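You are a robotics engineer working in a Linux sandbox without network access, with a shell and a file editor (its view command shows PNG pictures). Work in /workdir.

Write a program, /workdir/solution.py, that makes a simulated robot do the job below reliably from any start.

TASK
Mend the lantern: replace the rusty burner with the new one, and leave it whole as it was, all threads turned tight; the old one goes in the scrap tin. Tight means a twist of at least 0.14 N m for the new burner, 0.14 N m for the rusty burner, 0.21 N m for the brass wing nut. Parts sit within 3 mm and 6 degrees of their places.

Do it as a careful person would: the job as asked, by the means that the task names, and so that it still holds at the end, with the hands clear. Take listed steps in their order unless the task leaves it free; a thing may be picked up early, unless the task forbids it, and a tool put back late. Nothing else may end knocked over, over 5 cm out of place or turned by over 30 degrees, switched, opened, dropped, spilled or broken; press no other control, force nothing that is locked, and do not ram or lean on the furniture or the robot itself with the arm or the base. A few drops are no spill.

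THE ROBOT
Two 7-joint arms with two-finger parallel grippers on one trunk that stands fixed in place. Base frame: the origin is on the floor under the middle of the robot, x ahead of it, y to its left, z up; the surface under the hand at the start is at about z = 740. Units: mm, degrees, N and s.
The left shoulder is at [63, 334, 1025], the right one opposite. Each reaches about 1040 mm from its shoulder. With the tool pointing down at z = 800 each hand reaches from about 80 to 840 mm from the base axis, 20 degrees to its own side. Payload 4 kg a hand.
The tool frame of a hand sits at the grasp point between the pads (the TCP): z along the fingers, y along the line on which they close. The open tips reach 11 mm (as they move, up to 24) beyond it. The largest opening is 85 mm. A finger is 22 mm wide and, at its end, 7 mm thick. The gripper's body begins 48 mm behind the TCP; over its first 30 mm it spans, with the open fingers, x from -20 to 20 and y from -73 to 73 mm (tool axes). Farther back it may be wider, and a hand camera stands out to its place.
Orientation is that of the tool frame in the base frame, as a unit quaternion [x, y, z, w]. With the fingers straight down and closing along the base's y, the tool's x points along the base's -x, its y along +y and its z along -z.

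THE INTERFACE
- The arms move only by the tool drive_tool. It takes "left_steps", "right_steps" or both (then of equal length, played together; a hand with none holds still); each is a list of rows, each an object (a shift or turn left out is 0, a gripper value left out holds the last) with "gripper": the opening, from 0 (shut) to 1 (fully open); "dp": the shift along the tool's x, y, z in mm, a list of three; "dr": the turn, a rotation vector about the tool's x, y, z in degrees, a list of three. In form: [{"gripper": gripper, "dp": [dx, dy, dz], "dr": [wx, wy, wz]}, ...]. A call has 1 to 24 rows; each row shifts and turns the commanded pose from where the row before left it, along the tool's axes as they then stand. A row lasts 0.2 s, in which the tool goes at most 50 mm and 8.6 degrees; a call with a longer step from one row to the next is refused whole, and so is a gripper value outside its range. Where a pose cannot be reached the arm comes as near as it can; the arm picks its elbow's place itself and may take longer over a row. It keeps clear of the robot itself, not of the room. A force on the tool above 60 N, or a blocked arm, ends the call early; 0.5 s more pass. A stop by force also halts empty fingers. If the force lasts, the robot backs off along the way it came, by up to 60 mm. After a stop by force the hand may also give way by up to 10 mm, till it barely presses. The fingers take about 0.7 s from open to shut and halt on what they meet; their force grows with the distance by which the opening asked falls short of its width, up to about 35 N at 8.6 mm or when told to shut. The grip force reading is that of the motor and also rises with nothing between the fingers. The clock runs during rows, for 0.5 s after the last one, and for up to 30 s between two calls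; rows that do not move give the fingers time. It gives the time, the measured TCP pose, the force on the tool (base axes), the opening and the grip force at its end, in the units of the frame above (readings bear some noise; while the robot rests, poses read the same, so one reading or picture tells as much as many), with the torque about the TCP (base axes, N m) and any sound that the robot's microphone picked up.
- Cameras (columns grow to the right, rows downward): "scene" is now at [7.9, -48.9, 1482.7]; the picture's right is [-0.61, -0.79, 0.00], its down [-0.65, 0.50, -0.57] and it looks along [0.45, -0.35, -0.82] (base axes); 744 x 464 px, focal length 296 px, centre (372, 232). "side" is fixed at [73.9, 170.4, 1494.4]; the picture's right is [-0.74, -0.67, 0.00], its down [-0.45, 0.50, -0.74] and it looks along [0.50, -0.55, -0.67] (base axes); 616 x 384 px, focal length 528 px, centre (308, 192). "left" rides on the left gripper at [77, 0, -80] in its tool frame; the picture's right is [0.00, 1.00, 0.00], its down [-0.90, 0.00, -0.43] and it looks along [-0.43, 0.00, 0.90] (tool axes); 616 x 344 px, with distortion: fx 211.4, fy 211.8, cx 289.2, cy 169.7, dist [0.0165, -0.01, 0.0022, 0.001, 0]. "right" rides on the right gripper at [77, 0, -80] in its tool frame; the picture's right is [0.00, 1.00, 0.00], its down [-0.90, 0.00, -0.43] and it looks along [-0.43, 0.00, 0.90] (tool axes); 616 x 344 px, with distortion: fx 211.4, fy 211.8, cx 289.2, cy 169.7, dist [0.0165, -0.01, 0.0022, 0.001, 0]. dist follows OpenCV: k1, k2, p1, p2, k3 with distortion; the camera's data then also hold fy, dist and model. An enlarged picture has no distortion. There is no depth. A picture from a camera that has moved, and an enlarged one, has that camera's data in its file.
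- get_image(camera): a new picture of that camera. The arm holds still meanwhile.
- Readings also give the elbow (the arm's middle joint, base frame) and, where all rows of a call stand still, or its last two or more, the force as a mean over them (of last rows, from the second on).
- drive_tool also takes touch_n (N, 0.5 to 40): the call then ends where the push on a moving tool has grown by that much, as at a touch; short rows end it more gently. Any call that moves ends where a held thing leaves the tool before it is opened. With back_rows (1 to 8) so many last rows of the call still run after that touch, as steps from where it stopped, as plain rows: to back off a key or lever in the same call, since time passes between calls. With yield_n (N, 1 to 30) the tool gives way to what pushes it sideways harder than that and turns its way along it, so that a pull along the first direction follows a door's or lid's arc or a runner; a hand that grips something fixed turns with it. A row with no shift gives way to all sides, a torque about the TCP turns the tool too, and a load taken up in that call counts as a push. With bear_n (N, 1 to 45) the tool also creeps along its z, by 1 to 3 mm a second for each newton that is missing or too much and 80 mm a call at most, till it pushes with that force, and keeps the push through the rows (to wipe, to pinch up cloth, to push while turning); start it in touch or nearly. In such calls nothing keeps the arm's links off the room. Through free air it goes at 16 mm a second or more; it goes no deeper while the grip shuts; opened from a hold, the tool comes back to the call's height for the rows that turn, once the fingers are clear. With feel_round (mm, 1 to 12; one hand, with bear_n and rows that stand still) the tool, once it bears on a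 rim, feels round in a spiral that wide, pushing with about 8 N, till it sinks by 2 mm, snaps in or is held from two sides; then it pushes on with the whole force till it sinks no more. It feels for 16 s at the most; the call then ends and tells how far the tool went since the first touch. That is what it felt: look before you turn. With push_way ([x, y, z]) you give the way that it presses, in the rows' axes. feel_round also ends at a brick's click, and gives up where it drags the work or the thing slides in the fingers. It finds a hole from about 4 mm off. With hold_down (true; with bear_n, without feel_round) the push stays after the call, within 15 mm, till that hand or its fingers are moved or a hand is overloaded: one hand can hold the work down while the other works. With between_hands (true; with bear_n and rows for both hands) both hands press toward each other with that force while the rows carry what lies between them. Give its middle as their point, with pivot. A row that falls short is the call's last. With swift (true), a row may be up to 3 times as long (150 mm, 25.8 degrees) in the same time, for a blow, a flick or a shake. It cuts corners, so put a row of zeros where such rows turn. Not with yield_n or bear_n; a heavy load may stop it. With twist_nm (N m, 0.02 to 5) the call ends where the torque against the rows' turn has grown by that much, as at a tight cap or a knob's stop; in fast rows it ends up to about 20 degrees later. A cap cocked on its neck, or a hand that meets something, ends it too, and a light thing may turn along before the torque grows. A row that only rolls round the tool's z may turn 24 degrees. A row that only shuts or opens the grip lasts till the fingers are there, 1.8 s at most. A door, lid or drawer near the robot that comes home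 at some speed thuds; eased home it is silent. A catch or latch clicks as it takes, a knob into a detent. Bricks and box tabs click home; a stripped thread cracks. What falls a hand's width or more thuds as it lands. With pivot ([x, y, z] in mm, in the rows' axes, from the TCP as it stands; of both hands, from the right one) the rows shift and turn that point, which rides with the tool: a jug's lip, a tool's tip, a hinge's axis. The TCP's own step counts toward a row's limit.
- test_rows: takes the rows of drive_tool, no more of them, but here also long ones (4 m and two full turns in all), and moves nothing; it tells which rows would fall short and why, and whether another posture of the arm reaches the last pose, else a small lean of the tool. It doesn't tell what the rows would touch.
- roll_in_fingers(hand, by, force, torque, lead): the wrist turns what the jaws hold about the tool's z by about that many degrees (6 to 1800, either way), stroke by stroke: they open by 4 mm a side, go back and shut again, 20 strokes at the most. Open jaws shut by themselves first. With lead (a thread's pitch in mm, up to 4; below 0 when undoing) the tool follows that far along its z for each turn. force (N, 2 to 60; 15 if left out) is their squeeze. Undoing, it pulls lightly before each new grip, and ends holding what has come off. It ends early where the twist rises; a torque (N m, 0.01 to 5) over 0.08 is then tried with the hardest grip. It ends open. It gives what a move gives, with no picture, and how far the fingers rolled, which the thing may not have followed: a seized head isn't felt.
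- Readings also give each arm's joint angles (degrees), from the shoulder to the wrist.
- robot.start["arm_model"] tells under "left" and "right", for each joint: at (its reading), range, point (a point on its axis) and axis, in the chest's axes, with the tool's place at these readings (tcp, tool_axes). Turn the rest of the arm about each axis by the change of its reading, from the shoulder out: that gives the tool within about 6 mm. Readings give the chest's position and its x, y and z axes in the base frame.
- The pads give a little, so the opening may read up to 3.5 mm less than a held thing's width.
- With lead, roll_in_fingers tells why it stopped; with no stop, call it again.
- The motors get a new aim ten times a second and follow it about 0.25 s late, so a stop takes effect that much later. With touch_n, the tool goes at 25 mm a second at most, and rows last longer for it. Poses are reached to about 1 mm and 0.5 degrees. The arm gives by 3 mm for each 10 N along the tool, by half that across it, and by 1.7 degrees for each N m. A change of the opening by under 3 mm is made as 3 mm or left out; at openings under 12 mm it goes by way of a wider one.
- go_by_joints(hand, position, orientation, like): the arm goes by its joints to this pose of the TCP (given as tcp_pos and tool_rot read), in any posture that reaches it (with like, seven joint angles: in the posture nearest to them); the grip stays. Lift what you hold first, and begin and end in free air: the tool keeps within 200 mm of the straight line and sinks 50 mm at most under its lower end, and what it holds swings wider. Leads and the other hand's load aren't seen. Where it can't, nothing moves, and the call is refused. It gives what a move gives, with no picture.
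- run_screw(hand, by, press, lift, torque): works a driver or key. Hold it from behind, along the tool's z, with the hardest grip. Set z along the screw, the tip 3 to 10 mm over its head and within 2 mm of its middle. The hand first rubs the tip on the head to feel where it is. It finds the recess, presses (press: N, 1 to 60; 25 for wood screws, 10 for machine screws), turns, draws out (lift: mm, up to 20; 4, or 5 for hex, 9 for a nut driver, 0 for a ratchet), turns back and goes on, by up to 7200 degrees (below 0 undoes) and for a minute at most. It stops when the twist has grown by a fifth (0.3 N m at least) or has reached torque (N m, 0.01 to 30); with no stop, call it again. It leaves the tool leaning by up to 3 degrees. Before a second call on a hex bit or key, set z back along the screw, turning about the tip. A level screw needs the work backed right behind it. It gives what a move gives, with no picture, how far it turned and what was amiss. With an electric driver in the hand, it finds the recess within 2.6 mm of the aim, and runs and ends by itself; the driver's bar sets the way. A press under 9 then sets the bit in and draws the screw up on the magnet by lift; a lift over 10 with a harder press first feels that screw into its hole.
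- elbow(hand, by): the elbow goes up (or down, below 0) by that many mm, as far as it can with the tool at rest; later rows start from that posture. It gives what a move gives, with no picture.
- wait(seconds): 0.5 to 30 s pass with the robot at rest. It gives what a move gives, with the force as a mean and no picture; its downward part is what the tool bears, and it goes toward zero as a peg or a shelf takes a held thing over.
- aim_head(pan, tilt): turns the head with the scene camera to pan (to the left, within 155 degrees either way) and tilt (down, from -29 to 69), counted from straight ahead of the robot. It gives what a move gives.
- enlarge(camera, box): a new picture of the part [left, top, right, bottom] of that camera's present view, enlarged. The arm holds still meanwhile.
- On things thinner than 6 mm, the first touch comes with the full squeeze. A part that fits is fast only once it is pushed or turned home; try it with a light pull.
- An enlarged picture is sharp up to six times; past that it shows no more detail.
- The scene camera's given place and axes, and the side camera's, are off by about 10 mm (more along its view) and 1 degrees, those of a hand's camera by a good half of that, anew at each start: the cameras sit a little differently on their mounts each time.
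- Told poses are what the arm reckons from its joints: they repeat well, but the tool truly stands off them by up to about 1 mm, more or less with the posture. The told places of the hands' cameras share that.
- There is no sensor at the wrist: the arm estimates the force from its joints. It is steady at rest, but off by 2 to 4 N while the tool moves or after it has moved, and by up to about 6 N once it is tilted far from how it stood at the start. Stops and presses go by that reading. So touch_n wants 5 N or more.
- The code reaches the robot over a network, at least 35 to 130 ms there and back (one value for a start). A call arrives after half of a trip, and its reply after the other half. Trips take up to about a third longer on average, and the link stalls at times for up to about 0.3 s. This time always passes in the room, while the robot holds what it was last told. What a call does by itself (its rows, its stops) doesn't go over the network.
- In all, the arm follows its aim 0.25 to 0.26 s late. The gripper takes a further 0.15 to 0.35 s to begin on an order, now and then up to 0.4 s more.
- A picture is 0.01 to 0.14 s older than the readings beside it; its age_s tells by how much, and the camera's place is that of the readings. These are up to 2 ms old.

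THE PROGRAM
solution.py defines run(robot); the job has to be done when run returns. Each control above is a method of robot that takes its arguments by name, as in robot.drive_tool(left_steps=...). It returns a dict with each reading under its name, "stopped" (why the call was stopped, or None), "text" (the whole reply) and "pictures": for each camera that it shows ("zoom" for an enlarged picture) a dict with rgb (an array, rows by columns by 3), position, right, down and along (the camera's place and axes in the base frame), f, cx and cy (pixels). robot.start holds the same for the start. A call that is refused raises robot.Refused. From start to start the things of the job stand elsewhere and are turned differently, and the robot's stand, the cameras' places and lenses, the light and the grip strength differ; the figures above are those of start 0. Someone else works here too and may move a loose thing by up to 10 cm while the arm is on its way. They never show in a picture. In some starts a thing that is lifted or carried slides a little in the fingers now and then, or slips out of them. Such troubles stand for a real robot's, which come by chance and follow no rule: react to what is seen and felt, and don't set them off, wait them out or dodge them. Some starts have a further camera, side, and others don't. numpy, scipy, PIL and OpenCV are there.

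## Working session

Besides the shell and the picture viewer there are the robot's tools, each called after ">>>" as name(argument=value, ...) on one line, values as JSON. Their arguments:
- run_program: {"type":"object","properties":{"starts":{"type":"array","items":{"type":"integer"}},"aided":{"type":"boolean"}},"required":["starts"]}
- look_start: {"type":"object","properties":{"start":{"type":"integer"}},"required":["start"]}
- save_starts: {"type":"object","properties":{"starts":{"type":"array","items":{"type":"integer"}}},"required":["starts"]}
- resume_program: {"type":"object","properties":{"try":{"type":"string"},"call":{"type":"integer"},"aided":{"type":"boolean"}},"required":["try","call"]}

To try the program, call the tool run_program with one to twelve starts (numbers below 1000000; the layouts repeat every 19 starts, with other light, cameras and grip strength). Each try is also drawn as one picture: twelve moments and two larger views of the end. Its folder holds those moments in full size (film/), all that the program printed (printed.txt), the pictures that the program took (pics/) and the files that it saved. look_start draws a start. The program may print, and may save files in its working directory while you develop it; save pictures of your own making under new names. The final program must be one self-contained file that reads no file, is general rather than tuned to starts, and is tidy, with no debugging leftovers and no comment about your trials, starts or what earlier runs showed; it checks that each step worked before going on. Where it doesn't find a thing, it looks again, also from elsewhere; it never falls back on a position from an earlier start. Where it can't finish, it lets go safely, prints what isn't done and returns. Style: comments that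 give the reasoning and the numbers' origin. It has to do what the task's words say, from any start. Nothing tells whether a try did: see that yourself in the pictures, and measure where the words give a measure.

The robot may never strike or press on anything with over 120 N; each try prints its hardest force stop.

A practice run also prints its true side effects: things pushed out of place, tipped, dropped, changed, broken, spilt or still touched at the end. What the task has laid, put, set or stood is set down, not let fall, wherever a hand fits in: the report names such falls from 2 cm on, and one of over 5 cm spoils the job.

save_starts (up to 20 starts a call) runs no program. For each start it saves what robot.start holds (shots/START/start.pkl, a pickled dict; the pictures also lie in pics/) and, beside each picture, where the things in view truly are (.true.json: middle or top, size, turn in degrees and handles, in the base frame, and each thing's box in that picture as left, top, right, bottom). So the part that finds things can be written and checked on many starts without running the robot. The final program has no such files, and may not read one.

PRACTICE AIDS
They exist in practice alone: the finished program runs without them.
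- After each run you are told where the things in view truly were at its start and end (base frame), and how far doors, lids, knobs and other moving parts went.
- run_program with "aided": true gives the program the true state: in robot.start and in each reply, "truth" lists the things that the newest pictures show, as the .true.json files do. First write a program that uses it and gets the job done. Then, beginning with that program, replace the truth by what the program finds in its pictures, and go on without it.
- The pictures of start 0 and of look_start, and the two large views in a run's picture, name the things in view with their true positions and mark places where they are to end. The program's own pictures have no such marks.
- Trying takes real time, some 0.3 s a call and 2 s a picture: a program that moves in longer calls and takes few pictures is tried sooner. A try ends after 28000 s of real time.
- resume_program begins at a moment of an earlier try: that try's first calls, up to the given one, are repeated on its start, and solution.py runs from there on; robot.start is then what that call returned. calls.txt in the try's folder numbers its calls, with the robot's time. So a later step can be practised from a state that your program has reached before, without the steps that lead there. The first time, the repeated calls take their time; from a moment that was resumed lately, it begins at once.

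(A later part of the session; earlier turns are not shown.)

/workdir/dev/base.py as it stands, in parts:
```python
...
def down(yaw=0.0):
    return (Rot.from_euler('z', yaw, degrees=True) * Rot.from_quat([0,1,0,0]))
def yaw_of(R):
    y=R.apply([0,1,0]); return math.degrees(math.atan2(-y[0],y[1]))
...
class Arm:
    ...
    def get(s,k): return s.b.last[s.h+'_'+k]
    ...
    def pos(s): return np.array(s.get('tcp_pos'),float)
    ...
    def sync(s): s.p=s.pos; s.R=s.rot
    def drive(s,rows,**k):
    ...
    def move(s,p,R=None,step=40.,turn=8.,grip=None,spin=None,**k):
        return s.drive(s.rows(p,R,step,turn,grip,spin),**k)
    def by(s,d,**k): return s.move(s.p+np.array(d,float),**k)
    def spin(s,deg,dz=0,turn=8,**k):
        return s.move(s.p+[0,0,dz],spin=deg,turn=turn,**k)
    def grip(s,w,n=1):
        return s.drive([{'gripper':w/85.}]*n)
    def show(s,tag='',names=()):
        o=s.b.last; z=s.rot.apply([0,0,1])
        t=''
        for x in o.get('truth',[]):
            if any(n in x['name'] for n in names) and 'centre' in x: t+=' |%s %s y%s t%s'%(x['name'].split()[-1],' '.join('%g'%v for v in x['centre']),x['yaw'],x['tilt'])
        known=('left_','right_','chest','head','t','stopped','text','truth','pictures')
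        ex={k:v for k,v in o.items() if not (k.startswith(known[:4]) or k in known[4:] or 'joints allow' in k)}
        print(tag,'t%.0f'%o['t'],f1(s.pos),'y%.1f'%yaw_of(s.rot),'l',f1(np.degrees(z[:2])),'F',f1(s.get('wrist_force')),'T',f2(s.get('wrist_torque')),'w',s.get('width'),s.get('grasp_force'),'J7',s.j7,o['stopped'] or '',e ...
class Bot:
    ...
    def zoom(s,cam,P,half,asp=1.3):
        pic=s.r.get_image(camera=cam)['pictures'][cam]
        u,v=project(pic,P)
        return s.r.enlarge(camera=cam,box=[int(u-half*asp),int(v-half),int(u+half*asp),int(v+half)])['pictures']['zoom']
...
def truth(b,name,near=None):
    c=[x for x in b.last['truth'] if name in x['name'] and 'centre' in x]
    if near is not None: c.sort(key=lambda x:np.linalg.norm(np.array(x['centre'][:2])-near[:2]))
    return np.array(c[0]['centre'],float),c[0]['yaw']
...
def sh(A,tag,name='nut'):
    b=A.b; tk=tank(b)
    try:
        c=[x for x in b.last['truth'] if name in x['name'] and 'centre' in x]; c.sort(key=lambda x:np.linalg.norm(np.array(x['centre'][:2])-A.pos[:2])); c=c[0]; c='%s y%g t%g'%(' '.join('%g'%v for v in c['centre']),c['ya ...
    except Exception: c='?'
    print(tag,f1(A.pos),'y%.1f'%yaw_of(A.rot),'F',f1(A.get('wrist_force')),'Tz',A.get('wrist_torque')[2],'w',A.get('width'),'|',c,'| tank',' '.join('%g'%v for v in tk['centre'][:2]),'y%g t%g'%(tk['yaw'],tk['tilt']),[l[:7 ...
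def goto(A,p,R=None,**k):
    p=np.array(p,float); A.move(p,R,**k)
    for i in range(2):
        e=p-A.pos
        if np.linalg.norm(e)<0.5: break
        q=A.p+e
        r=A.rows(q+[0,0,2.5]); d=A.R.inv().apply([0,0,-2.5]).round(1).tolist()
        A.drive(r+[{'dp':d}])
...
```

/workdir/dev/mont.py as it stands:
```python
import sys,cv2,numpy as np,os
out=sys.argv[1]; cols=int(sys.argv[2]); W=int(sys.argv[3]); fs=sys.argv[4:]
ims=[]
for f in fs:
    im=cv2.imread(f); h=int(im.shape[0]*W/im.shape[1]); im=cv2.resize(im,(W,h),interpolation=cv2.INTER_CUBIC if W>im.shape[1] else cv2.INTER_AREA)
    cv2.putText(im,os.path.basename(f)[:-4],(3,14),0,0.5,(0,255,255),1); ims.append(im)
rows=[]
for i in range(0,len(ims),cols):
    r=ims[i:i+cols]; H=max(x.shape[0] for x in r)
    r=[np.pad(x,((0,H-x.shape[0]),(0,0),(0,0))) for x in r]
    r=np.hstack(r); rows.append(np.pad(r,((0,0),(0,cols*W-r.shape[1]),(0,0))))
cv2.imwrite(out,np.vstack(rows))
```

View /tmp/m.png

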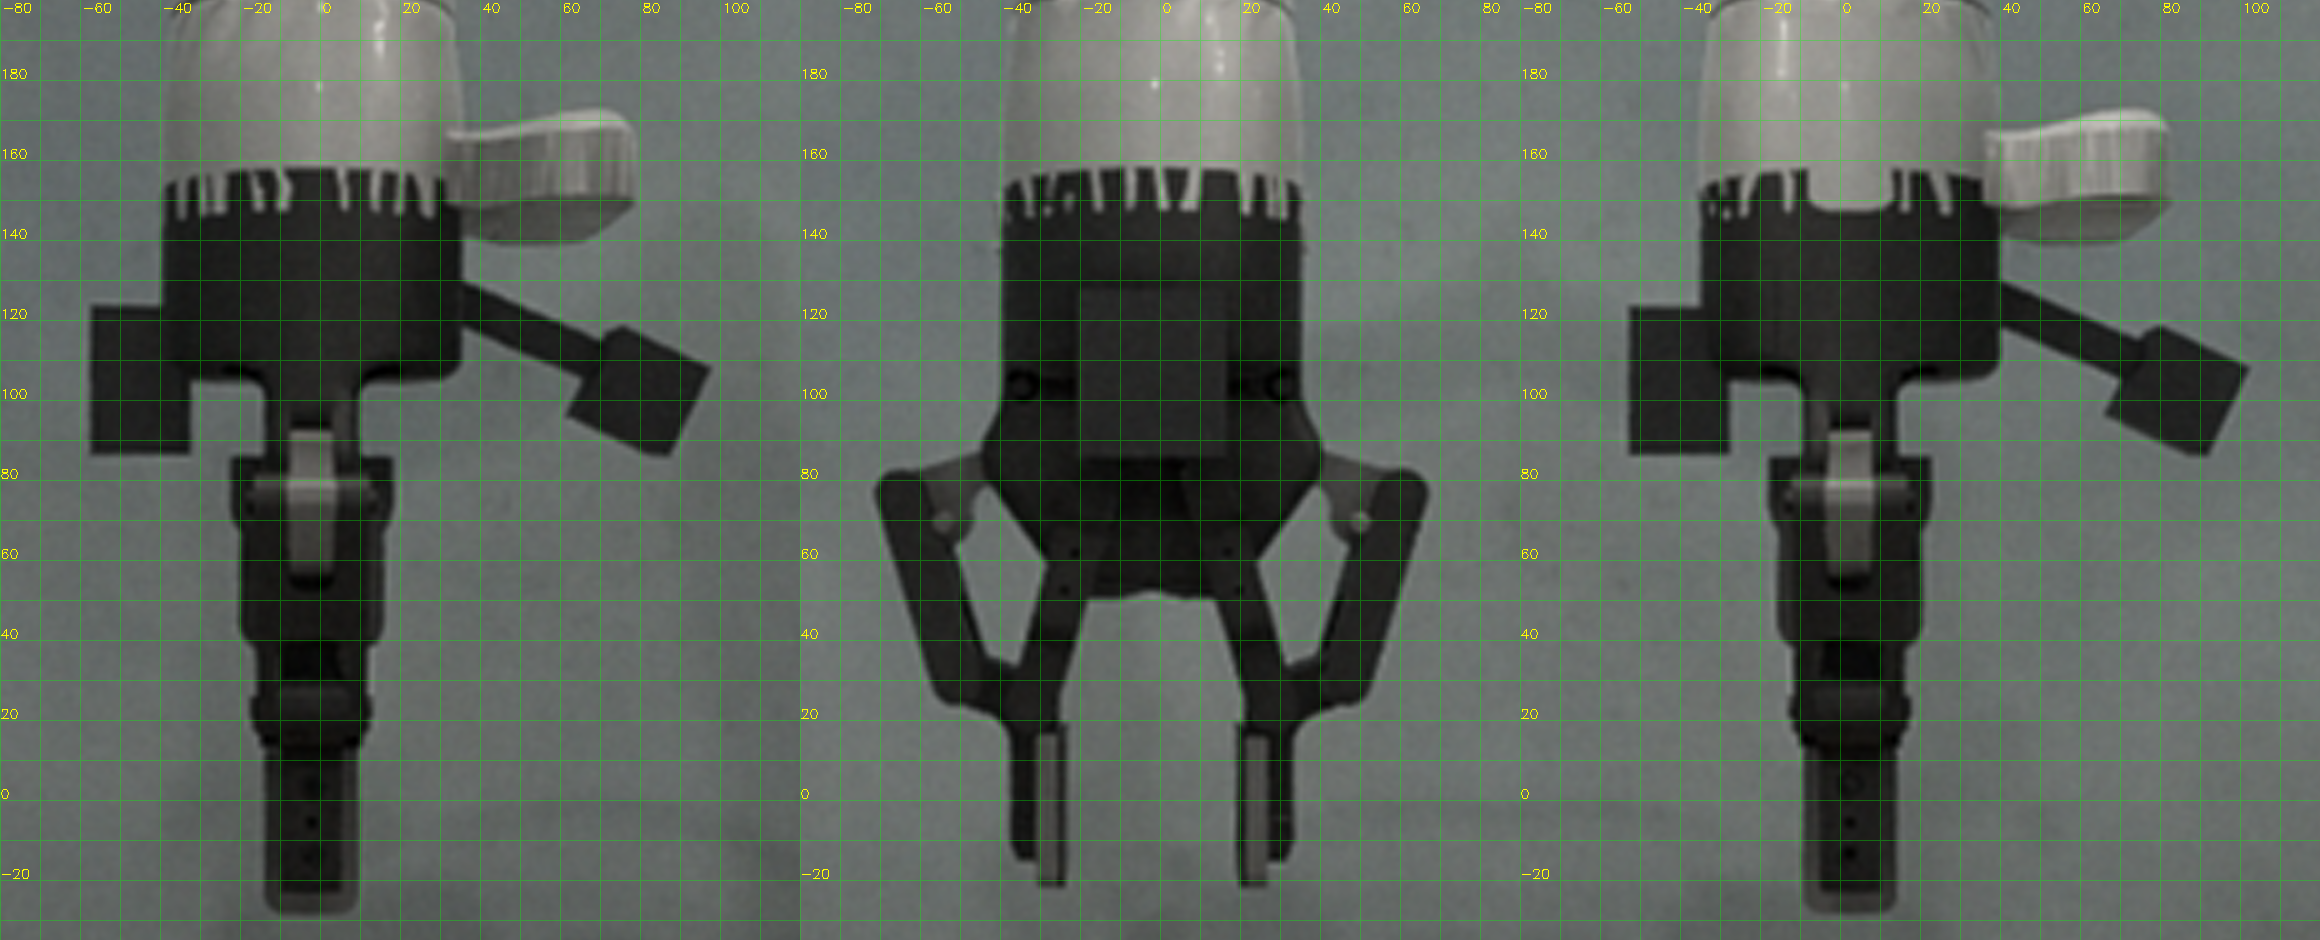

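```bash
cd /workdir && cat >> dev/base.py <<'E'
def holdpose(c,phi,e,r,z0=778.):
    a=np.radians(phi); e=np.radians(e)
    u=np.array([np.cos(a),np.sin(a),0]); z=-u*np.cos(e)-np.array([0,0,np.sin(e)]); x=u*np.sin(e)-np.array([0,0,np.cos(e)])
    R=Rot.from_matrix(np.stack([x,np.cross(z,x),z],1))
    tip=np.array([c[0],c[1],z0])+u*r
    return tip-24*z-11*x,R
def notes(b):
    return [l[:150] for l in b.last['text'].split('\n') if l and not l.startswith(('left','right','chest','head','t:'))]
E
cat dev/base.py > solution.py; cat >> solution.py <<'E'
def run(robot):
    b=Bot(robot); A=b.R; L=b.L
    A.R=down(yaw_of(A.rot)); A.p=np.array([534,-276,808.5]); A.p=A.pos
    A.by([0,0,8],grip=42)
    c=np.array([534,-276,0.])
    L.by([0,0,15])
    for r in (66,62,58,50,54):
        p,R=holdpose(c,130,35,r)
        L.move(p+[0,0,8],R); L.by([0,0,-25],step=1.5,touch_n=5); print(r,'z of corner',778+L.pos[2]-p[2],L.get('elbow'),L.get('joint angles')); sh(L,'L','rusty')
        if r!=54: L.by([0,0,12])
    L.drive([{}]*5,bear_n=25,hold_down=True,push_way=R.inv().apply([0,0,-1]).round(3).tolist()); sh(L,'press','rusty')
    c,y=truth(b,'tank')
    goto(A,[c[0],c[1],816.5],down(y+180))
    for k in range(14):
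        A.grip(42); A.move(A.p,down(y+180-55),turn=15); sh(A,'back','rusty'); A.grip(0); A.spin(110,dz=0.5,turn=15); sh(A,'turn','rusty')
    L.show('L')
E
```

```text
(no output)
```

>>> resume_program(try="runs/014_start0", call=288, aided=true)

```text
start 0: the program ran to its end; ended at 554 s after 75 calls; force stops 0; side effects: lantern tank is still touched; lantern old is still touched; picture: runs/017_start0/film.png
truly, at the start (base frame, mm): lantern tank middle [519.0, -271.0, 820.0], turned -95.0 degrees; globe cup middle [519.0, -271.0, 805.0], turned -95.0 degrees; glass globe middle [519.0, -271.0, 842.0], turned -95.0 degrees; lantern hood middle [519.0, -271.0, 913.0], turned -95.0 degrees; new burner middle [530.0, -48.0, 759.0], turned -162.0 degrees; brass wing nut middle [524.0, -211.0, 896.0], turned -95.0 degrees; brass wing nut middle [514.0, -331.0, 896.0], turned -95.0 degrees; rusty burner middle [519.0, -271.0, 802.0], turned -95.0 degrees; scrap tin top [575.0, -450.0, 744.0], turned -90.0 degrees
truly, at the end (base frame, mm): lantern tank middle [536.0, -280.0, 820.0], turned -86.0 degrees; globe cup middle [437.0, -400.0, 746.0], turned -86.0 degrees; glass globe middle [351.0, -275.0, 781.0], turned -87.0 degrees; lantern hood middle [379.0, -381.0, 777.0], turned -86.0 degrees; new burner middle [530.0, -48.0, 759.0], turned -162.0 degrees; brass wing nut middle [400.0, -500.0, 750.0], turned -117.0 degrees; brass wing nut middle [400.0, -560.0, 750.0], turned -116.0 degrees; rusty burner middle [536.0, -279.0, 807.0], turned 21.0 degrees; scrap tin top [575.0, -450.0, 744.0], turned -90.0 degrees; scrap tin middle [575.0, -450.0, 757.0], turned -90.0 degrees; lantern leaflet middle [835.0, -544.0, 873.0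], turned -96.0 degrees
urn [536.6 -278.9 819.5] y148.9 F [4.5 0.0 -1.6] Tz -0.09 w 34.0 | 536 -279 804 y-5 t0 | tank 536 -279 y-86 t0 
back [534.4 -278.0 818.7] y39.2 F [-1.3 0.7 0.3] Tz -0.08 w 42.5 | 536 -279 804 y-5 t0 | tank 536 -279 y-86 t0 
turn [537.0 -279.2 820.1] y149.0 F [4.1 -1.3 -1.4] Tz -0.09 w 34.0 | 536 -279 805 y105 t0 | tank 536 -279 y-86 t0 
back [534.9 -278.4 819.5] y39.0 F [0.2 0.6 -0.4] Tz -0.08 w 42.5 | 536 -279 805 y105 t0 | tank 536 -279 y-86 t0 
turn [536.5 -279.1 819.9] y148.8 F [5.0 -0.7 -0.8] Tz -0.03 w 34.0 | 536 -279 806 y-145 t0 | tank 536 -279 y-86 t0 
back [534.0 -278.0 818.2] y39.3 F [-1.0 0.7 -0.7] Tz 0.09 w 42.8 | 536 -279 806 y-145 t0 | tank 536 -279 y-86 t0 
turn [537.4 -279.5 819.3] y148.8 F [4.6 -1.3 -0.2] Tz -0.03 w 34.0 | 536 -279 806 y-35 t0 | tank 536 -279 y-86 t0 
back [534.1 -278.7 819.6] y38.5 F [0.0 1.1 0.3] Tz -0.04 w 42.8 | 536 -279 806 y-35 t0 | tank 536 -279 y-86 t0 
turn [536.6 -279.2 820.8] y148.8 F [3.4 -0.2 -1.7] Tz -0.09 w 33.7 | 536 -280 807 y74 t0 | tank 536 -280 y-86 t0 
back [534.6 -278.4 820.8] y38.9 F [-0.5 -0.1 -1.2] Tz -0.11 w 42.5 | 536 -280 807 y74 t0 | tank 536 -280 y-86 t0 
turn [536.8 -279.3 821.4] y149.0 F [3.3 -0.5 -1.3] Tz -0.04 w 33.7 | 536 -279 808 y-176 t1 | tank 536 -280 y-86 t0 
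back [534.5 -278.4 821.0] y39.0 F [-0.2 1.3 -0.2] Tz -0.03 w 42.8 | 536 -279 807 y-174 t0 | tank 536 -280 y-86 t0 
turn [536.7 -279.2 821.5] y148.9 F [2.6 0.0 -1.3] Tz -0.09 w 34.0 | 536 -279 807 y-64 t1 | tank 536 -280 y-86 t0 
back [534.1 -278.5 821.7] y39.0 F [-0.6 0.5 -0.1] Tz -0.04 w 42.8 | 536 -279 807 y-64 t0 | tank 536 -280 y-86 t0 
turn [536.7 -279.3 821.9] y148.7 F [3.9 -1.9 0.4] Tz -0.1 w 33.3 | 536 -279 807 y46 t1 | tank 536 -280 y-86 t0 
back [534.0 -278.1 821.5] y38.9 F [0.0 2.1 -0.2] Tz -0.1 w 42.5 | 536 -279 807 y52 t0 | tank 536 -280 y-86 t0 
turn [537.1 -279.3 822.9] y148.8 F [2.9 -1.0 0.9] Tz -0.05 w 33.3 | 536 -279 807 y161 t1 | tank 536 -280 y-86 t0 
back [534.6 -278.3 822.5] y38.9 F [-0.4 0.9 -0.2] Tz 0.01 w 42.5 | 536 -280 807 y161 t0 | tank 536 -280 y-86 t0 
turn [537.0 -279.6 823.4] y148.6 F [2.2 -1.5 -1.3] Tz -0.03 w 33.7 | 536 -279 807 y-90 t1 | tank 536 -280 y-86 t0 
back [533.8 -278.0 822.6] y39.0 F [0.0 1.2 -0.5] Tz -0.07 w 42.5 | 536 -280 807 y-89 t0 | tank 536 -280 y-86 t0 
turn [536.7 -279.3 823.7] y149.1 F [2.9 -0.3 0.1] Tz -0.1 w 33.7 | 536 -279 807 y21 t0 | tank 536 -280 y-86 t0 
L t554 [492.4 -227.0 796.8] y-49.8 l [31.1 -36.6] F [-4.1 5.5 24.8] T [-0.17 -0.42 -0.11] w 0.0 24.9 J7 -144.0
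```

```bash
cd /workdir && cat runs/017_start0/printed.txt | cut -c1-200
```

```text
66 z of corner 765.223493040396 [354.0, 128.2, 1248.1] [35.5, 58.4, -26.5, 106.8, -20.8, -39.4, -145.6]
L [482.0 -213.1 788.0] y-50.1 F [-0.5 -0.8 -1.6] Tz -0.05 w 0.0 | 534 -276 802 y-86 t0 | tank 534 -276 y-86 t0 ['stopped in row 4 (left hand): the force on the tool changed by as much']
62 z of corner 769.723493040396 [356.9, 126.9, 1243.9] [35.3, 59.0, -27.2, 106.5, -20.0, -41.5, -145.4]
L [485.3 -218.4 792.5] y-50.2 F [1.7 -0.4 1.0] Tz -0.09 w 0.0 | 534 -276 802 y-86 t0 | tank 534 -276 y-86 t0 ['stopped in row 14 (left hand): the force on the tool changed by as muc']
58 z of corner 772.123493040396 [358.0, 128.0, 1243.8] [35.1, 59.1, -27.6, 105.9, -20.6, -41.2, -144.9]
L [488.2 -221.0 794.9] y-49.7 F [1.7 -1.3 1.5] Tz -0.01 w 0.0 | 534 -276 802 y-86 t0 | tank 534 -276 y-86 t0 ['stopped in row 13 (left hand): the force on the tool changed by as muc']
50 z of corner 776.5234930403959 [357.8, 129.9, 1244.0] [34.9, 58.9, -27.9, 104.4, -21.0, -39.4, -143.8]
L [493.0 -227.6 799.3] y-50.1 F [0.7 -0.7 0.6] Tz 0.02 w 0.0 | 534 -276 802 y-86 t0 | tank 534 -276 y-86 t0 ['stopped in row 10 (left hand): the force on the tool changed by as muc']
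54 z of corner 774.5234930403959 [356.8, 128.9, 1245.0] [35.1, 58.9, -27.9, 105.0, -21.9, -40.2, -143.4]
L [490.5 -224.7 797.3] y-49.9 F [0.7 -0.4 0.1] Tz -0.1 w 0.0 | 534 -276 802 y-86 t0 | tank 534 -276 y-86 t0 ['stopped in row 10 (left hand): the force on the tool changed by as muc']
press [491.9 -226.0 797.1] y-49.8 F [-4.3 6.6 23.8] Tz -0.16 w 0.0 | 535 -278 802 y-86 t0 | tank 535 -278 y-86 t0 
back [534.2 -278.0 816.9] y38.6 F [1.0 0.8 -0.4] Tz 0.06 w 42.5 | 535 -278 802 y-86 t0 | tank 535 -278 y-86 t0 
turn [536.1 -278.0 817.4] y149.4 F [3.1 -0.3 0.1] Tz -0.05 w 33.7 | 535 -278 803 y24 t0 | tank 535 -278 y-86 t0 
back [534.0 -277.9 817.4] y39.0 F [0.0 -0.9 0.0] Tz -0.11 w 42.5 | 536 -278 803 y24 t0 | tank 536 -278 y-86 t0 
turn [536.1 -278.3 817.6] y149.0 F [3.4 0.7 -0.6] Tz -0.09 w 33.7 | 536 -278 803 y134 t0 | tank 536 -279 y-86 t0 
back [534.9 -278.1 817.6] y39.2 F [0.1 0.2 -1.7] Tz -0.02 w 42.5 | 536 -279 803 y134 t0 | tank 536 -279 y-86 t0 
turn [536.5 -278.5 818.6] y149.1 F [3.9 0.7 -1.6] Tz -0.03 w 33.7 | 536 -279 804 y-115 t0 | tank 536 -279 y-86 t0 
back [534.9 -278.4 818.2] y38.6 F [1.0 1.2 -0.4] Tz -0.04 w 42.5 | 536 -279 804 y-115 t0 | tank 536 -279 y-86 t0 
turn [536.6 -278.9 819.5] y148.9 F [4.5 0.0 -1.6] Tz -0.09 w 34.0 | 536 -279 804 y-5 t0 | tank 536 -279 y-86 t0 
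back [534.4 -278.0 818.7] y39.2 F [-1.3 0.7 0.3] Tz -0.08 w 42.5 | 536 -279 804 y-5 t0 | tank 536 -279 y-86 t0 
turn [537.0 -279.2 820.1] y149.0 F [4.1 -1.3 -1.4] Tz -0.09 w 34.0 | 536 -279 805 y105 t0 | tank 536 -279 y-86 t0 
back [534.9 -278.4 819.5] y39.0 F [0.2 0.6 -0.4] Tz -0.08 w 42.5 | 536 -279 805 y105 t0 | tank 536 -279 y-86 t0 
turn [536.5 -279.1 819.9] y148.8 F [5.0 -0.7 -0.8] Tz -0.03 w 34.0 | 536 -279 806 y-145 t0 | tank 536 -279 y-86 t0 
back [534.0 -278.0 818.2] y39.3 F [-1.0 0.7 -0.7] Tz 0.09 w 42.8 | 536 -279 806 y-145 t0 | tank 536 -279 y-86 t0 
turn [537.4 -279.5 819.3] y148.8 F [4.6 -1.3 -0.2] Tz -0.03 w 34.0 | 536 -279 806 y-35 t0 | tank 536 -279 y-86 t0 
back [534.1 -278.7 819.6] y38.5 F [0.0 1.1 0.3] Tz -0.04 w 42.8 | 536 -279 806 y-35 t0 | tank 536 -279 y-86 t0 
turn [536.6 -279.2 820.8] y148.8 F [3.4 -0.2 -1.7] Tz -0.09 w 33.7 | 536 -280 807 y74 t0 | tank 536 -280 y-86 t0 
back [534.6 -278.4 820.8] y38.9 F [-0.5 -0.1 -1.2] Tz -0.11 w 42.5 | 536 -280 807 y74 t0 | tank 536 -280 y-86 t0 
turn [536.8 -279.3 821.4] y149.0 F [3.3 -0.5 -1.3] Tz -0.04 w 33.7 | 536 -279 808 y-176 t1 | tank 536 -280 y-86 t0 
back [534.5 -278.4 821.0] y39.0 F [-0.2 1.3 -0.2] Tz -0.03 w 42.8 | 536 -279 807 y-174 t0 | tank 536 -280 y-86 t0 
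turn [536.7 -279.2 821.5] y148.9 F [2.6 0.0 -1.3] Tz -0.09 w 34.0 | 536 -279 807 y-64 t1 | tank 536 -280 y-86 t0 
back [534.1 -278.5 821.7] y39.0 F [-0.6 0.5 -0.1] Tz -0.04 w 42.8 | 536 -279 807 y-64 t0 | tank 536 -280 y-86 t0 
turn [536.7 -279.3 821.9] y148.7 F [3.9 -1.9 0.4] Tz -0.1 w 33.3 | 536 -279 807 y46 t1 | tank 536 -280 y-86 t0 
back [534.0 -278.1 821.5] y38.9 F [0.0 2.1 -0.2] Tz -0.1 w 42.5 | 536 -279 807 y52 t0 | tank 536 -280 y-86 t0 
turn [537.1 -279.3 822.9] y148.8 F [2.9 -1.0 0.9] Tz -0.05 w 33.3 | 536 -279 807 y161 t1 | tank 536 -280 y-86 t0 
back [534.6 -278.3 822.5] y38.9 F [-0.4 0.9 -0.2] Tz 0.01 w 42.5 | 536 -280 807 y161 t0 | tank 536 -280 y-86 t0 
turn [537.0 -279.6 823.4] y148.6 F [2.2 -1.5 -1.3] Tz -0.03 w 33.7 | 536 -279 807 y-90 t1 | tank 536 -280 y-86 t0 
back [533.8 -278.0 822.6] y39.0 F [0.0 1.2 -0.5] Tz -0.07 w 42.5 | 536 -280 807 y-89 t0 | tank 536 -280 y-86 t0 
turn [536.7 -279.3 823.7] y149.1 F [2.9 -0.3 0.1] Tz -0.1 w 33.7 | 536 -279 807 y21 t0 | tank 536 -280 y-86 t0 
L t554 [492.4 -227.0 796.8] y-49.8 l [31.1 -36.6] F [-4.1 5.5 24.8] T [-0.17 -0.42 -0.11] w 0.0 24.9 J7 -144.0   
```

```bash
cd /workdir && tail -1 runs/017_start0/calls.txt; cat dev/base.py > solution.py; cat >> solution.py <<'E'
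def run(robot):
    b=Bot(robot); A=b.R; L=b.L
    A.R=down(yaw_of(A.rot))
    A.grip(42); A.by([0,0,-4]); A.grip(0); sh(A,'grip','rusty')
    A.by([0,0,15],step=5); sh(A,'up','rusty'); b.zoom('right',[536,-279,800],70)
    A.move([536,-279,935],step=20); b.zoom('right',[536,-279,790],40)
    A.move([575,-450,935],step=20); A.move([575,-450,785],step=25); A.by([0,0,-20],step=2,touch_n=5); sh(A,'set','rusty'); A.grip(46); A.by([0,0,150]); sh(A,'left','rusty')
    pl,Rl=L.pos,L.rot; L.sync()
    L.by([0,0,20]); L.by([-110,130,40]); L.show('L')
    A.move([530,-48,960],down(140)); A.move([530,-48,769],grip=55,step=25); sh(A,'new','new'); A.grip(0); sh(A,'new','new'); A.by([0,0,15],step=5); sh(A,'new','new');  b.zoom('right',[530,-48,780],50)
    A.move([530,-48,935],step=25); A.move([536,-279,935],step=20); 
    c,y=truth(b,'tank')
    p,R=holdpose(c,130,35,54); L.move(p+[0,0,15]); L.by([0,0,-25],step=1.5,touch_n=5)
    L.drive([{}]*5,bear_n=25,hold_down=True,push_way=R.inv().apply([0,0,-1]).round(3).tolist()); sh(L,'press','new')
    c,y=truth(b,'tank')
    A.move([c[0],c[1],900],down(y+180+55)); A.move([c[0],c[1],835],step=20); sh(A,'over','new'); b.zoom('right',[536,-279,800],50)
E
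```

```text
363 554.3 s drive_tool
```

>>> resume_program(try="runs/017_start0", call=363, aided=true)

```text
start 0: the program ran to its end; ended at 596 s after 31 calls; force stops 0; side effects: lantern tank is still touched; lantern burner is still touched; picture: runs/018_start0/film.png
truly, at the start (base frame, mm): lantern tank middle [519.0, -271.0, 820.0], turned -95.0 degrees; globe cup middle [519.0, -271.0, 805.0], turned -95.0 degrees; glass globe middle [519.0, -271.0, 842.0], turned -95.0 degrees; lantern hood middle [519.0, -271.0, 913.0], turned -95.0 degrees; new burner middle [530.0, -48.0, 759.0], turned -162.0 degrees; brass wing nut middle [524.0, -211.0, 896.0], turned -95.0 degrees; brass wing nut middle [514.0, -331.0, 896.0], turned -95.0 degrees; rusty burner middle [519.0, -271.0, 802.0], turned -95.0 degrees; scrap tin top [575.0, -450.0, 744.0], turned -90.0 degrees
truly, at the end (base frame, mm): lantern tank middle [540.0, -285.0, 820.0], turned -86.0 degrees; globe cup middle [437.0, -400.0, 746.0], turned -86.0 degrees; glass globe middle [351.0, -275.0, 781.0], turned -87.0 degrees; lantern hood middle [379.0, -381.0, 777.0], turned -86.0 degrees; new burner middle [538.0, -285.0, 825.0], turned -152.0 degrees; brass wing nut middle [400.0, -500.0, 750.0], turned -117.0 degrees; brass wing nut middle [400.0, -560.0, 750.0], turned -116.0 degrees; rusty burner middle [574.0, -450.0, 763.0], turned 23.0 degrees; scrap tin top [575.0, -450.0, 744.0], turned -90.0 degrees; scrap tin middle [575.0, -450.0, 757.0], turned -90.0 degrees; lantern leaflet middle [835.0, -544.0, 873.0], turned -96.0 degrees
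grip [534.8 -278.0 820.0] y149.0 F [1.0 -0.8 2.8] Tz 0.11 w 33.7 | 536 -279 807 y23 t0 | tank 536 -280 y-86 t0 
up [533.6 -277.6 834.8] y149.1 F [0.1 1.6 -2.5] Tz -0.08 w 33.7 | 535 -279 822 y23 t0 | tank 536 -280 y-86 t0 
set [572.1 -448.5 776.2] y149.1 F [2.0 0.9 1.1] Tz 0.02 w 33.7 | 573 -450 763 y23 t0 | tank 536 -280 y-86 t0 ['stopped in row 6 (right hand): the force on the tool changed by as muc']
left [572.3 -449.0 925.9] y149.1 F [-0.3 0.5 -0.7] Tz -0.07 w 46.9 | 574 -450 763 y23 t0 | tank 536 -280 y-86 t0 
L t573 [383.3 -95.8 841.4] y-49.8 l [30.4 -35.7] F [-0.6 -2.3 -0.6] T [0.26 -0.33 0.04] w 0.0 27.2 J7 -151.6   
new [531.5 -49.1 769.6] y140.0 F [0.6 1.4 -0.6] Tz -0.06 w 55.8 | 530 -48 759 y-162 t0 | tank 536 -280 y-86 t0 
new [531.2 -48.8 769.8] y140.0 F [0.4 0.5 -0.3] Tz 0.01 w 34.0 | 530 -48 759 y-162 t0 | tank 536 -280 y-86 t0 
new [531.3 -48.2 784.5] y140.0 F [0.3 1.3 -2.9] Tz -0.13 w 34.0 | 530 -47 774 y-162 t0 | tank 536 -280 y-86 t0 
press [493.2 -228.3 793.6] y-50.0 F [-8.0 6.6 24.3] Tz 0.18 w 0.0 | 534 -278 924 y-162 t0 | tank 540 -285 y-86 t0 
over [540.0 -284.7 835.4] y149.1 F [0.7 1.7 0.3] Tz -0.03 w 34.0 | 538 -284 824 y-152 t0 | tank 540 -285 y-86 t0
```

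```bash
cd /workdir && tail -1 runs/018_start0/calls.txt; python dev/mont.py /tmp/m.png 2 800 $(ls runs/018_start0/pics/*zoom.png | tail -4) 
```

```text
394 595.5 s enlarge
```

View /tmp/m.png

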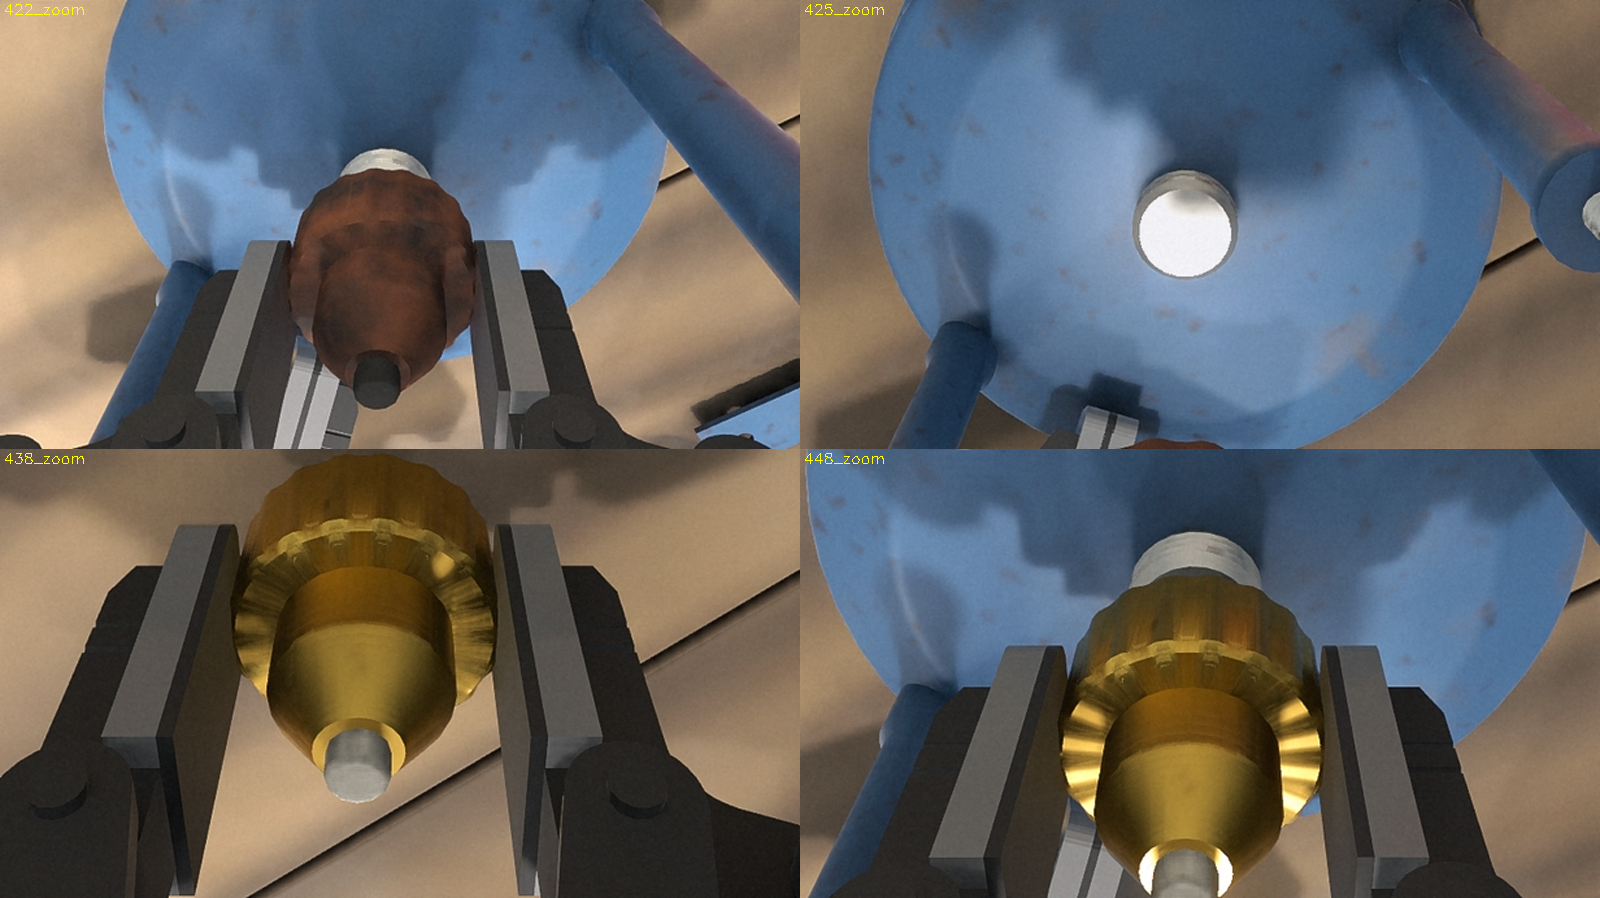

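```bash
cd /workdir && cat dev/base.py > solution.py; cat >> solution.py <<'E'
def run(robot):
    b=Bot(robot); A=b.R; L=b.L
    A.R=down(yaw_of(A.rot))
    c,y=truth(b,'tank'); n,_=truth(b,'new'); off=A.pos-n
    for d in ([0,0],[2,0],[3,0],[4,0],[6,0],[0,3],[0,-3],[0,1.5]):
        goto(A,[c[0]+off[0]+d[0],c[1]+off[1]+d[1],828]); sh(A,'over %s'%d,'new')
        A.by([0,0,-18],step=1.5,touch_n=6); sh(A,'touch','new')
        if d!=[0,1.5]: A.by([0,0,14])
    for k in range(11):
        A.spin(-110,dz=-0.6,turn=10,twist_nm=0.3); sh(A,'turn','new')
        if b.last['stopped']: break
        A.grip(42); A.move(A.p,down(y+180+55),turn=15); A.grip(0); sh(A,'grip','new')
    L.show('L')
E
```

```text
(no output)
```

>>> resume_program(try="runs/018_start0", call=394, aided=true)

```text
start 0: the program ran to its end; ended at 716 s after 72 calls; force stops 0; side effects: none; picture: runs/019_start0/film.png
truly, at the start (base frame, mm): lantern tank middle [519.0, -271.0, 820.0], turned -95.0 degrees; globe cup middle [519.0, -271.0, 805.0], turned -95.0 degrees; glass globe middle [519.0, -271.0, 842.0], turned -95.0 degrees; lantern hood middle [519.0, -271.0, 913.0], turned -95.0 degrees; new burner middle [530.0, -48.0, 759.0], turned -162.0 degrees; brass wing nut middle [524.0, -211.0, 896.0], turned -95.0 degrees; brass wing nut middle [514.0, -331.0, 896.0], turned -95.0 degrees; rusty burner middle [519.0, -271.0, 802.0], turned -95.0 degrees; scrap tin top [575.0, -450.0, 744.0], turned -90.0 degrees
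truly, at the end (base frame, mm): lantern tank middle [564.0, -299.0, 820.0], turned -73.0 degrees; globe cup middle [437.0, -400.0, 746.0], turned -86.0 degrees; glass globe middle [351.0, -275.0, 781.0], turned -87.0 degrees; lantern hood middle [379.0, -381.0, 777.0], turned -86.0 degrees; new burner middle [564.0, -300.0, 801.0], turned 17.0 degrees; brass wing nut middle [400.0, -500.0, 750.0], turned -117.0 degrees; brass wing nut middle [400.0, -560.0, 750.0], turned -116.0 degrees; rusty burner middle [578.0, -465.0, 763.0], turned 20.0 degrees; scrap tin top [579.0, -465.0, 744.0], turned -89.0 degrees; scrap tin middle [579.0, -465.0, 757.0], turned -89.0 degrees; lantern leaflet middle [835.0, -544.0, 873.0], turned -96.0 degrees
1] Tz -0.04 w 34.0 | 543 -283 811 y97 t5 | tank 542 -291 y-88 t0 
grip [542.7 -285.6 824.1] y148.8 F [-0.6 -1.8 7.6] Tz -0.12 w 29.9 | 543 -283 806 y106 t19 | tank 543 -291 y-88 t0 
turn [543.2 -288.7 822.9] y38.8 F [0.1 -3.8 5.6] Tz -0.06 w 28.9 | 546 -290 804 y-2 t10 | tank 543 -291 y-88 t0 
grip [541.7 -285.7 821.7] y149.1 F [-1.1 -1.6 4.5] Tz 0.02 w 21.8 | 546 -289 801 y9 t0 | tank 546 -290 y-86 t0 
turn [547.5 -286.5 822.2] y39.1 F [8.1 -0.5 2.9] Tz 0.13 w 21.8 | 544 -290 801 y-101 t1 | tank 545 -290 y-86 t0 
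grip [541.9 -285.7 821.6] y149.0 F [-1.1 -0.8 5.0] Tz -0.04 w 21.8 | 546 -289 801 y-95 t0 | tank 546 -290 y-85 t0 
turn [548.3 -286.1 822.3] y39.0 F [8.8 -0.6 2.9] Tz -0.04 w 21.8 | 544 -290 801 y155 t1 | tank 546 -290 y-86 t0 
grip [540.6 -285.3 817.9] y148.8 F [-2.3 -0.5 -0.1] Tz -0.05 w 33.3 | 547 -289 801 y-176 t0 | tank 546 -290 y-86 t0 
turn [546.0 -288.5 818.6] y38.5 F [6.5 -5.5 0.3] Tz -0.04 w 33.3 | 540 -294 801 y73 t1 | tank 541 -294 y-91 t0 
grip [541.6 -286.1 818.0] y149.1 F [-1.0 -2.4 2.6] Tz -0.02 w 33.3 | 548 -291 801 y93 t0 | tank 548 -292 y-85 t0 
turn [546.4 -289.8 818.9] y38.8 F [7.5 -6.1 0.9] Tz 0.15 w 33.3 | 540 -296 802 y-17 t1 | tank 540 -296 y-92 t1 
grip [541.4 -283.9 816.1] y148.8 F [0.2 1.1 -0.2] Tz -0.08 w 0.0 | 565 -299 801 y50 t0 | tank 565 -298 y-72 t0 
turn [540.9 -284.0 815.8] y38.8 F [-0.6 1.0 -0.1] Tz -0.02 w 0.0 | 566 -300 801 y67 t0 | tank 565 -300 y-71 t0 
grip [541.1 -283.6 816.4] y148.9 F [0.5 0.8 -0.1] Tz -0.03 w 0.0 | 569 -298 801 y43 t0 | tank 568 -298 y-65 t0 
turn [541.6 -284.8 816.0] y38.9 F [-0.5 1.0 -0.5] Tz -0.08 w 0.0 | 539 -313 801 y5 t0 | tank 539 -313 y-100 t0 
grip [540.4 -283.2 815.4] y149.0 F [-1.0 -0.8 0.2] Tz -0.03 w 0.0 | 563 -300 801 y30 t0 | tank 562 -300 y-69 t0 
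turn [540.5 -283.6 815.1] y38.8 F [-0.4 0.4 -0.3] Tz 0.04 w 0.0 | 532 -312 801 y-21 t0 | tank 532 -312 y-109 t0 
grip [540.5 -283.9 814.5] y149.1 F [-0.3 2.8 -1.1] Tz -0.13 w 0.0 | 564 -299 801 y14 t0 | tank 564 -298 y-72 t0 
turn [540.3 -283.7 814.7] y128.8 F [-1.8 1.7 -0.4] Tz -0.01 w 0.0 | 564 -300 801 y17 t0 | tank 564 -299 y-73 t0 ['stopped in row 3 (right hand): the held thing left the tool; the comma']
L t716 [492.3 -226.7 763.1] y-49.9 l [30.2 -35.7] F [-3.7 2.4 8.2] T [0.43 -0.17 0.15] w 0.0 27.4 J7 -142.7 stopped in row 3 (right hand): the held thing left the tool; the commanded pose is now the measured one {'stopped in row 3 (right hand)': 'the held thing left the tool; the commanded pose is now the measured one'}
```

```bash
cd /workdir && cat runs/019_start0/printed.txt | cut -c1-190;  tail -1 runs/019_start0/calls.txt
```

```text
over [0, 0] [541.3 -284.4 827.6] y148.8 F [-0.6 0.5 -0.5] Tz -0.04 w 34.0 | 540 -284 818 y-153 t0 | tank 540 -285 y-86 t0 
touch [541.9 -285.6 816.5] y148.8 F [2.1 0.8 -0.2] Tz -0.02 w 34.0 | 540 -285 807 y-153 t0 | tank 540 -285 y-86 t0 ['stopped in row 11 (right hand): the force on the tool changed by as mu']
over [2, 0] [543.5 -285.3 827.6] y148.8 F [-1.0 1.4 1.1] Tz 0.0 w 34.0 | 541 -284 818 y-153 t5 | tank 542 -291 y-88 t0 
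touch [543.3 -285.6 820.9] y148.8 F [-0.2 1.1 0.4] Tz 0.03 w 34.0 | 541 -285 811 y-153 t5 | tank 542 -291 y-88 t0 ['stopped in row 8 (right hand): the force on the tool changed by as muc']
over [3, 0] [544.5 -285.4 827.7] y148.8 F [-0.1 0.7 0.3] Tz 0.0 w 34.0 | 542 -284 818 y-153 t5 | tank 542 -291 y-88 t0 
touch [545.1 -285.5 821.0] y148.8 F [-2.1 1.4 -0.1] Tz 0.02 w 34.0 | 543 -285 811 y-153 t5 | tank 542 -291 y-88 t0 ['stopped in row 8 (right hand): the force on the tool changed by as muc']
over [4, 0] [546.0 -285.2 828.2] y148.8 F [-1.5 1.4 -0.5] Tz -0.06 w 34.0 | 544 -284 818 y-153 t5 | tank 542 -291 y-88 t0 
touch [545.3 -285.0 821.1] y148.8 F [0.0 0.4 0.1] Tz -0.02 w 34.0 | 543 -284 811 y-153 t5 | tank 542 -291 y-88 t0 ['stopped in row 8 (right hand): the force on the tool changed by as muc']
over [6, 0] [548.3 -285.2 828.6] y148.8 F [0.5 2.0 -1.2] Tz 0.07 w 34.0 | 546 -284 819 y-153 t5 | tank 542 -291 y-88 t0 
touch [548.4 -285.7 821.5] y148.8 F [0.0 0.4 0.6] Tz -0.09 w 34.0 | 546 -285 812 y-153 t5 | tank 542 -291 y-88 t0 ['stopped in row 8 (right hand): the force on the tool changed by as muc']
over [0, 3] [541.8 -282.1 827.8] y148.8 F [-0.6 1.6 0.1] Tz -0.06 w 34.0 | 539 -281 818 y-153 t5 | tank 542 -291 y-88 t0 
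touch [542.0 -282.8 820.7] y148.7 F [-0.7 -0.9 1.9] Tz 0.05 w 34.0 | 540 -282 811 y-153 t5 | tank 542 -291 y-88 t0 ['stopped in row 8 (right hand): the force on the tool changed by as muc']
over [0, -3] [540.9 -288.5 827.3] y148.8 F [-0.4 0.1 -0.9] Tz 0.11 w 34.0 | 539 -288 818 y-153 t5 | tank 542 -291 y-88 t0 
touch [542.0 -288.3 819.8] y148.8 F [0.3 0.1 0.5] Tz -0.06 w 34.0 | 540 -287 810 y-153 t5 | tank 542 -291 y-88 t0 ['stopped in row 9 (right hand): the force on the tool changed by as muc']
over [0, 1.5] [541.3 -283.9 827.8] y148.8 F [-0.4 1.3 -0.1] Tz -0.02 w 34.0 | 539 -283 818 y-153 t5 | tank 542 -291 y-88 t0 
touch [540.7 -284.1 820.4] y148.8 F [0.6 0.9 0.4] Tz 0.02 w 34.0 | 539 -283 811 y-153 t5 | tank 542 -291 y-88 t0 ['stopped in row 8 (right hand): the force on the tool changed by as muc']
turn [541.1 -284.0 820.8] y38.7 F [0.5 1.4 1.1] Tz -0.04 w 34.0 | 543 -283 811 y97 t5 | tank 542 -291 y-88 t0 
grip [542.7 -285.6 824.1] y148.8 F [-0.6 -1.8 7.6] Tz -0.12 w 29.9 | 543 -283 806 y106 t19 | tank 543 -291 y-88 t0 
turn [543.2 -288.7 822.9] y38.8 F [0.1 -3.8 5.6] Tz -0.06 w 28.9 | 546 -290 804 y-2 t10 | tank 543 -291 y-88 t0 
grip [541.7 -285.7 821.7] y149.1 F [-1.1 -1.6 4.5] Tz 0.02 w 21.8 | 546 -289 801 y9 t0 | tank 546 -290 y-86 t0 
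turn [547.5 -286.5 822.2] y39.1 F [8.1 -0.5 2.9] Tz 0.13 w 21.8 | 544 -290 801 y-101 t1 | tank 545 -290 y-86 t0 
grip [541.9 -285.7 821.6] y149.0 F [-1.1 -0.8 5.0] Tz -0.04 w 21.8 | 546 -289 801 y-95 t0 | tank 546 -290 y-85 t0 
turn [548.3 -286.1 822.3] y39.0 F [8.8 -0.6 2.9] Tz -0.04 w 21.8 | 544 -290 801 y155 t1 | tank 546 -290 y-86 t0 
grip [540.6 -285.3 817.9] y148.8 F [-2.3 -0.5 -0.1] Tz -0.05 w 33.3 | 547 -289 801 y-176 t0 | tank 546 -290 y-86 t0 
turn [546.0 -288.5 818.6] y38.5 F [6.5 -5.5 0.3] Tz -0.04 w 33.3 | 540 -294 801 y73 t1 | tank 541 -294 y-91 t0 
grip [541.6 -286.1 818.0] y149.1 F [-1.0 -2.4 2.6] Tz -0.02 w 33.3 | 548 -291 801 y93 t0 | tank 548 -292 y-85 t0 
turn [546.4 -289.8 818.9] y38.8 F [7.5 -6.1 0.9] Tz 0.15 w 33.3 | 540 -296 802 y-17 t1 | tank 540 -296 y-92 t1 
grip [541.4 -283.9 816.1] y148.8 F [0.2 1.1 -0.2] Tz -0.08 w 0.0 | 565 -299 801 y50 t0 | tank 565 -298 y-72 t0 
turn [540.9 -284.0 815.8] y38.8 F [-0.6 1.0 -0.1] Tz -0.02 w 0.0 | 566 -300 801 y67 t0 | tank 565 -300 y-71 t0 
grip [541.1 -283.6 816.4] y148.9 F [0.5 0.8 -0.1] Tz -0.03 w 0.0 | 569 -298 801 y43 t0 | tank 568 -298 y-65 t0 
turn [541.6 -284.8 816.0] y38.9 F [-0.5 1.0 -0.5] Tz -0.08 w 0.0 | 539 -313 801 y5 t0 | tank 539 -313 y-100 t0 
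grip [540.4 -283.2 815.4] y149.0 F [-1.0 -0.8 0.2] Tz -0.03 w 0.0 | 563 -300 801 y30 t0 | tank 562 -300 y-69 t0 
turn [540.5 -283.6 815.1] y38.8 F [-0.4 0.4 -0.3] Tz 0.04 w 0.0 | 532 -312 801 y-21 t0 | tank 532 -312 y-109 t0 
grip [540.5 -283.9 814.5] y149.1 F [-0.3 2.8 -1.1] Tz -0.13 w 0.0 | 564 -299 801 y14 t0 | tank 564 -298 y-72 t0 
turn [540.3 -283.7 814.7] y128.8 F [-1.8 1.7 -0.4] Tz -0.01 w 0.0 | 564 -300 801 y17 t0 | tank 564 -299 y-73 t0 ['stopped in row 3 (right hand): the held thing left the tool; the comma']
L t716 [492.3 -226.7 763.1] y-49.9 l [30.2 -35.7] F [-3.7 2.4 8.2] T [0.43 -0.17 0.15] w 0.0 27.4 J7 -142.7 stopped in row 3 (right hand): the held thing left the tool; the commanded pose is
466 716.0 s drive_tool
```

```bash
cd /workdir && cat >> dev/base.py <<'E'
def postpose(P,phi,e=35,z0=808.):
    a=np.radians(phi); e=np.radians(e)
    u=np.array([np.cos(a),np.sin(a),0]); z=-u*np.cos(e)-np.array([0,0,np.sin(e)]); x=u*np.sin(e)-np.array([0,0,np.cos(e)])
    R=Rot.from_matrix(np.stack([x,np.cross(z,x),z],1))
    return np.array([P[0],P[1],z0])-12*z,R,z
def grippost(b,phi=None,N=0):
    L=b.L; c,y=truth(b,'tank'); psi=y%180
    P=c[:2]+60*np.array([np.cos(np.radians(psi)),np.sin(np.radians(psi))])
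    p,R,z=postpose(P,psi if phi is None else phi)
    L.move(p-z*50,R,grip=30); L.move(p,step=10); L.grip(0); sh(L,'post','tank')
    if N: L.drive([{}]*5,bear_n=N,hold_down=True,push_way=R.inv().apply([0,0,-1]).round(3).tolist()); sh(L,'press','tank')
    print(L.get('elbow'),L.get('joint angles'))
E
cat dev/base.py > solution.py; cat >> solution.py <<'E'
def run(robot):
    b=Bot(robot); A=b.R; L=b.L
    A.R=down(yaw_of(A.rot))
    L.by([-30,40,30],step=10)
    grippost(b,N=20)
    b.zoom('side',[540,-285,830],60)
    c,y=truth(b,'tank'); n,_=truth(b,'new'); off=A.pos-n
    for d in ([0,0],[2,0],[3,0],[4,0],[0,3],[0,-2],[0,0]):
        goto(A,[c[0]+off[0]+d[0],c[1]+off[1]+d[1],828]); sh(A,'over %s'%d,'new')
        A.by([0,0,-18],step=1.5,touch_n=6); sh(A,'touch','new')
        A.by([0,0,14]); sh(A,'up','new')
    L.show('L')
E
```

```text
(no output)
```

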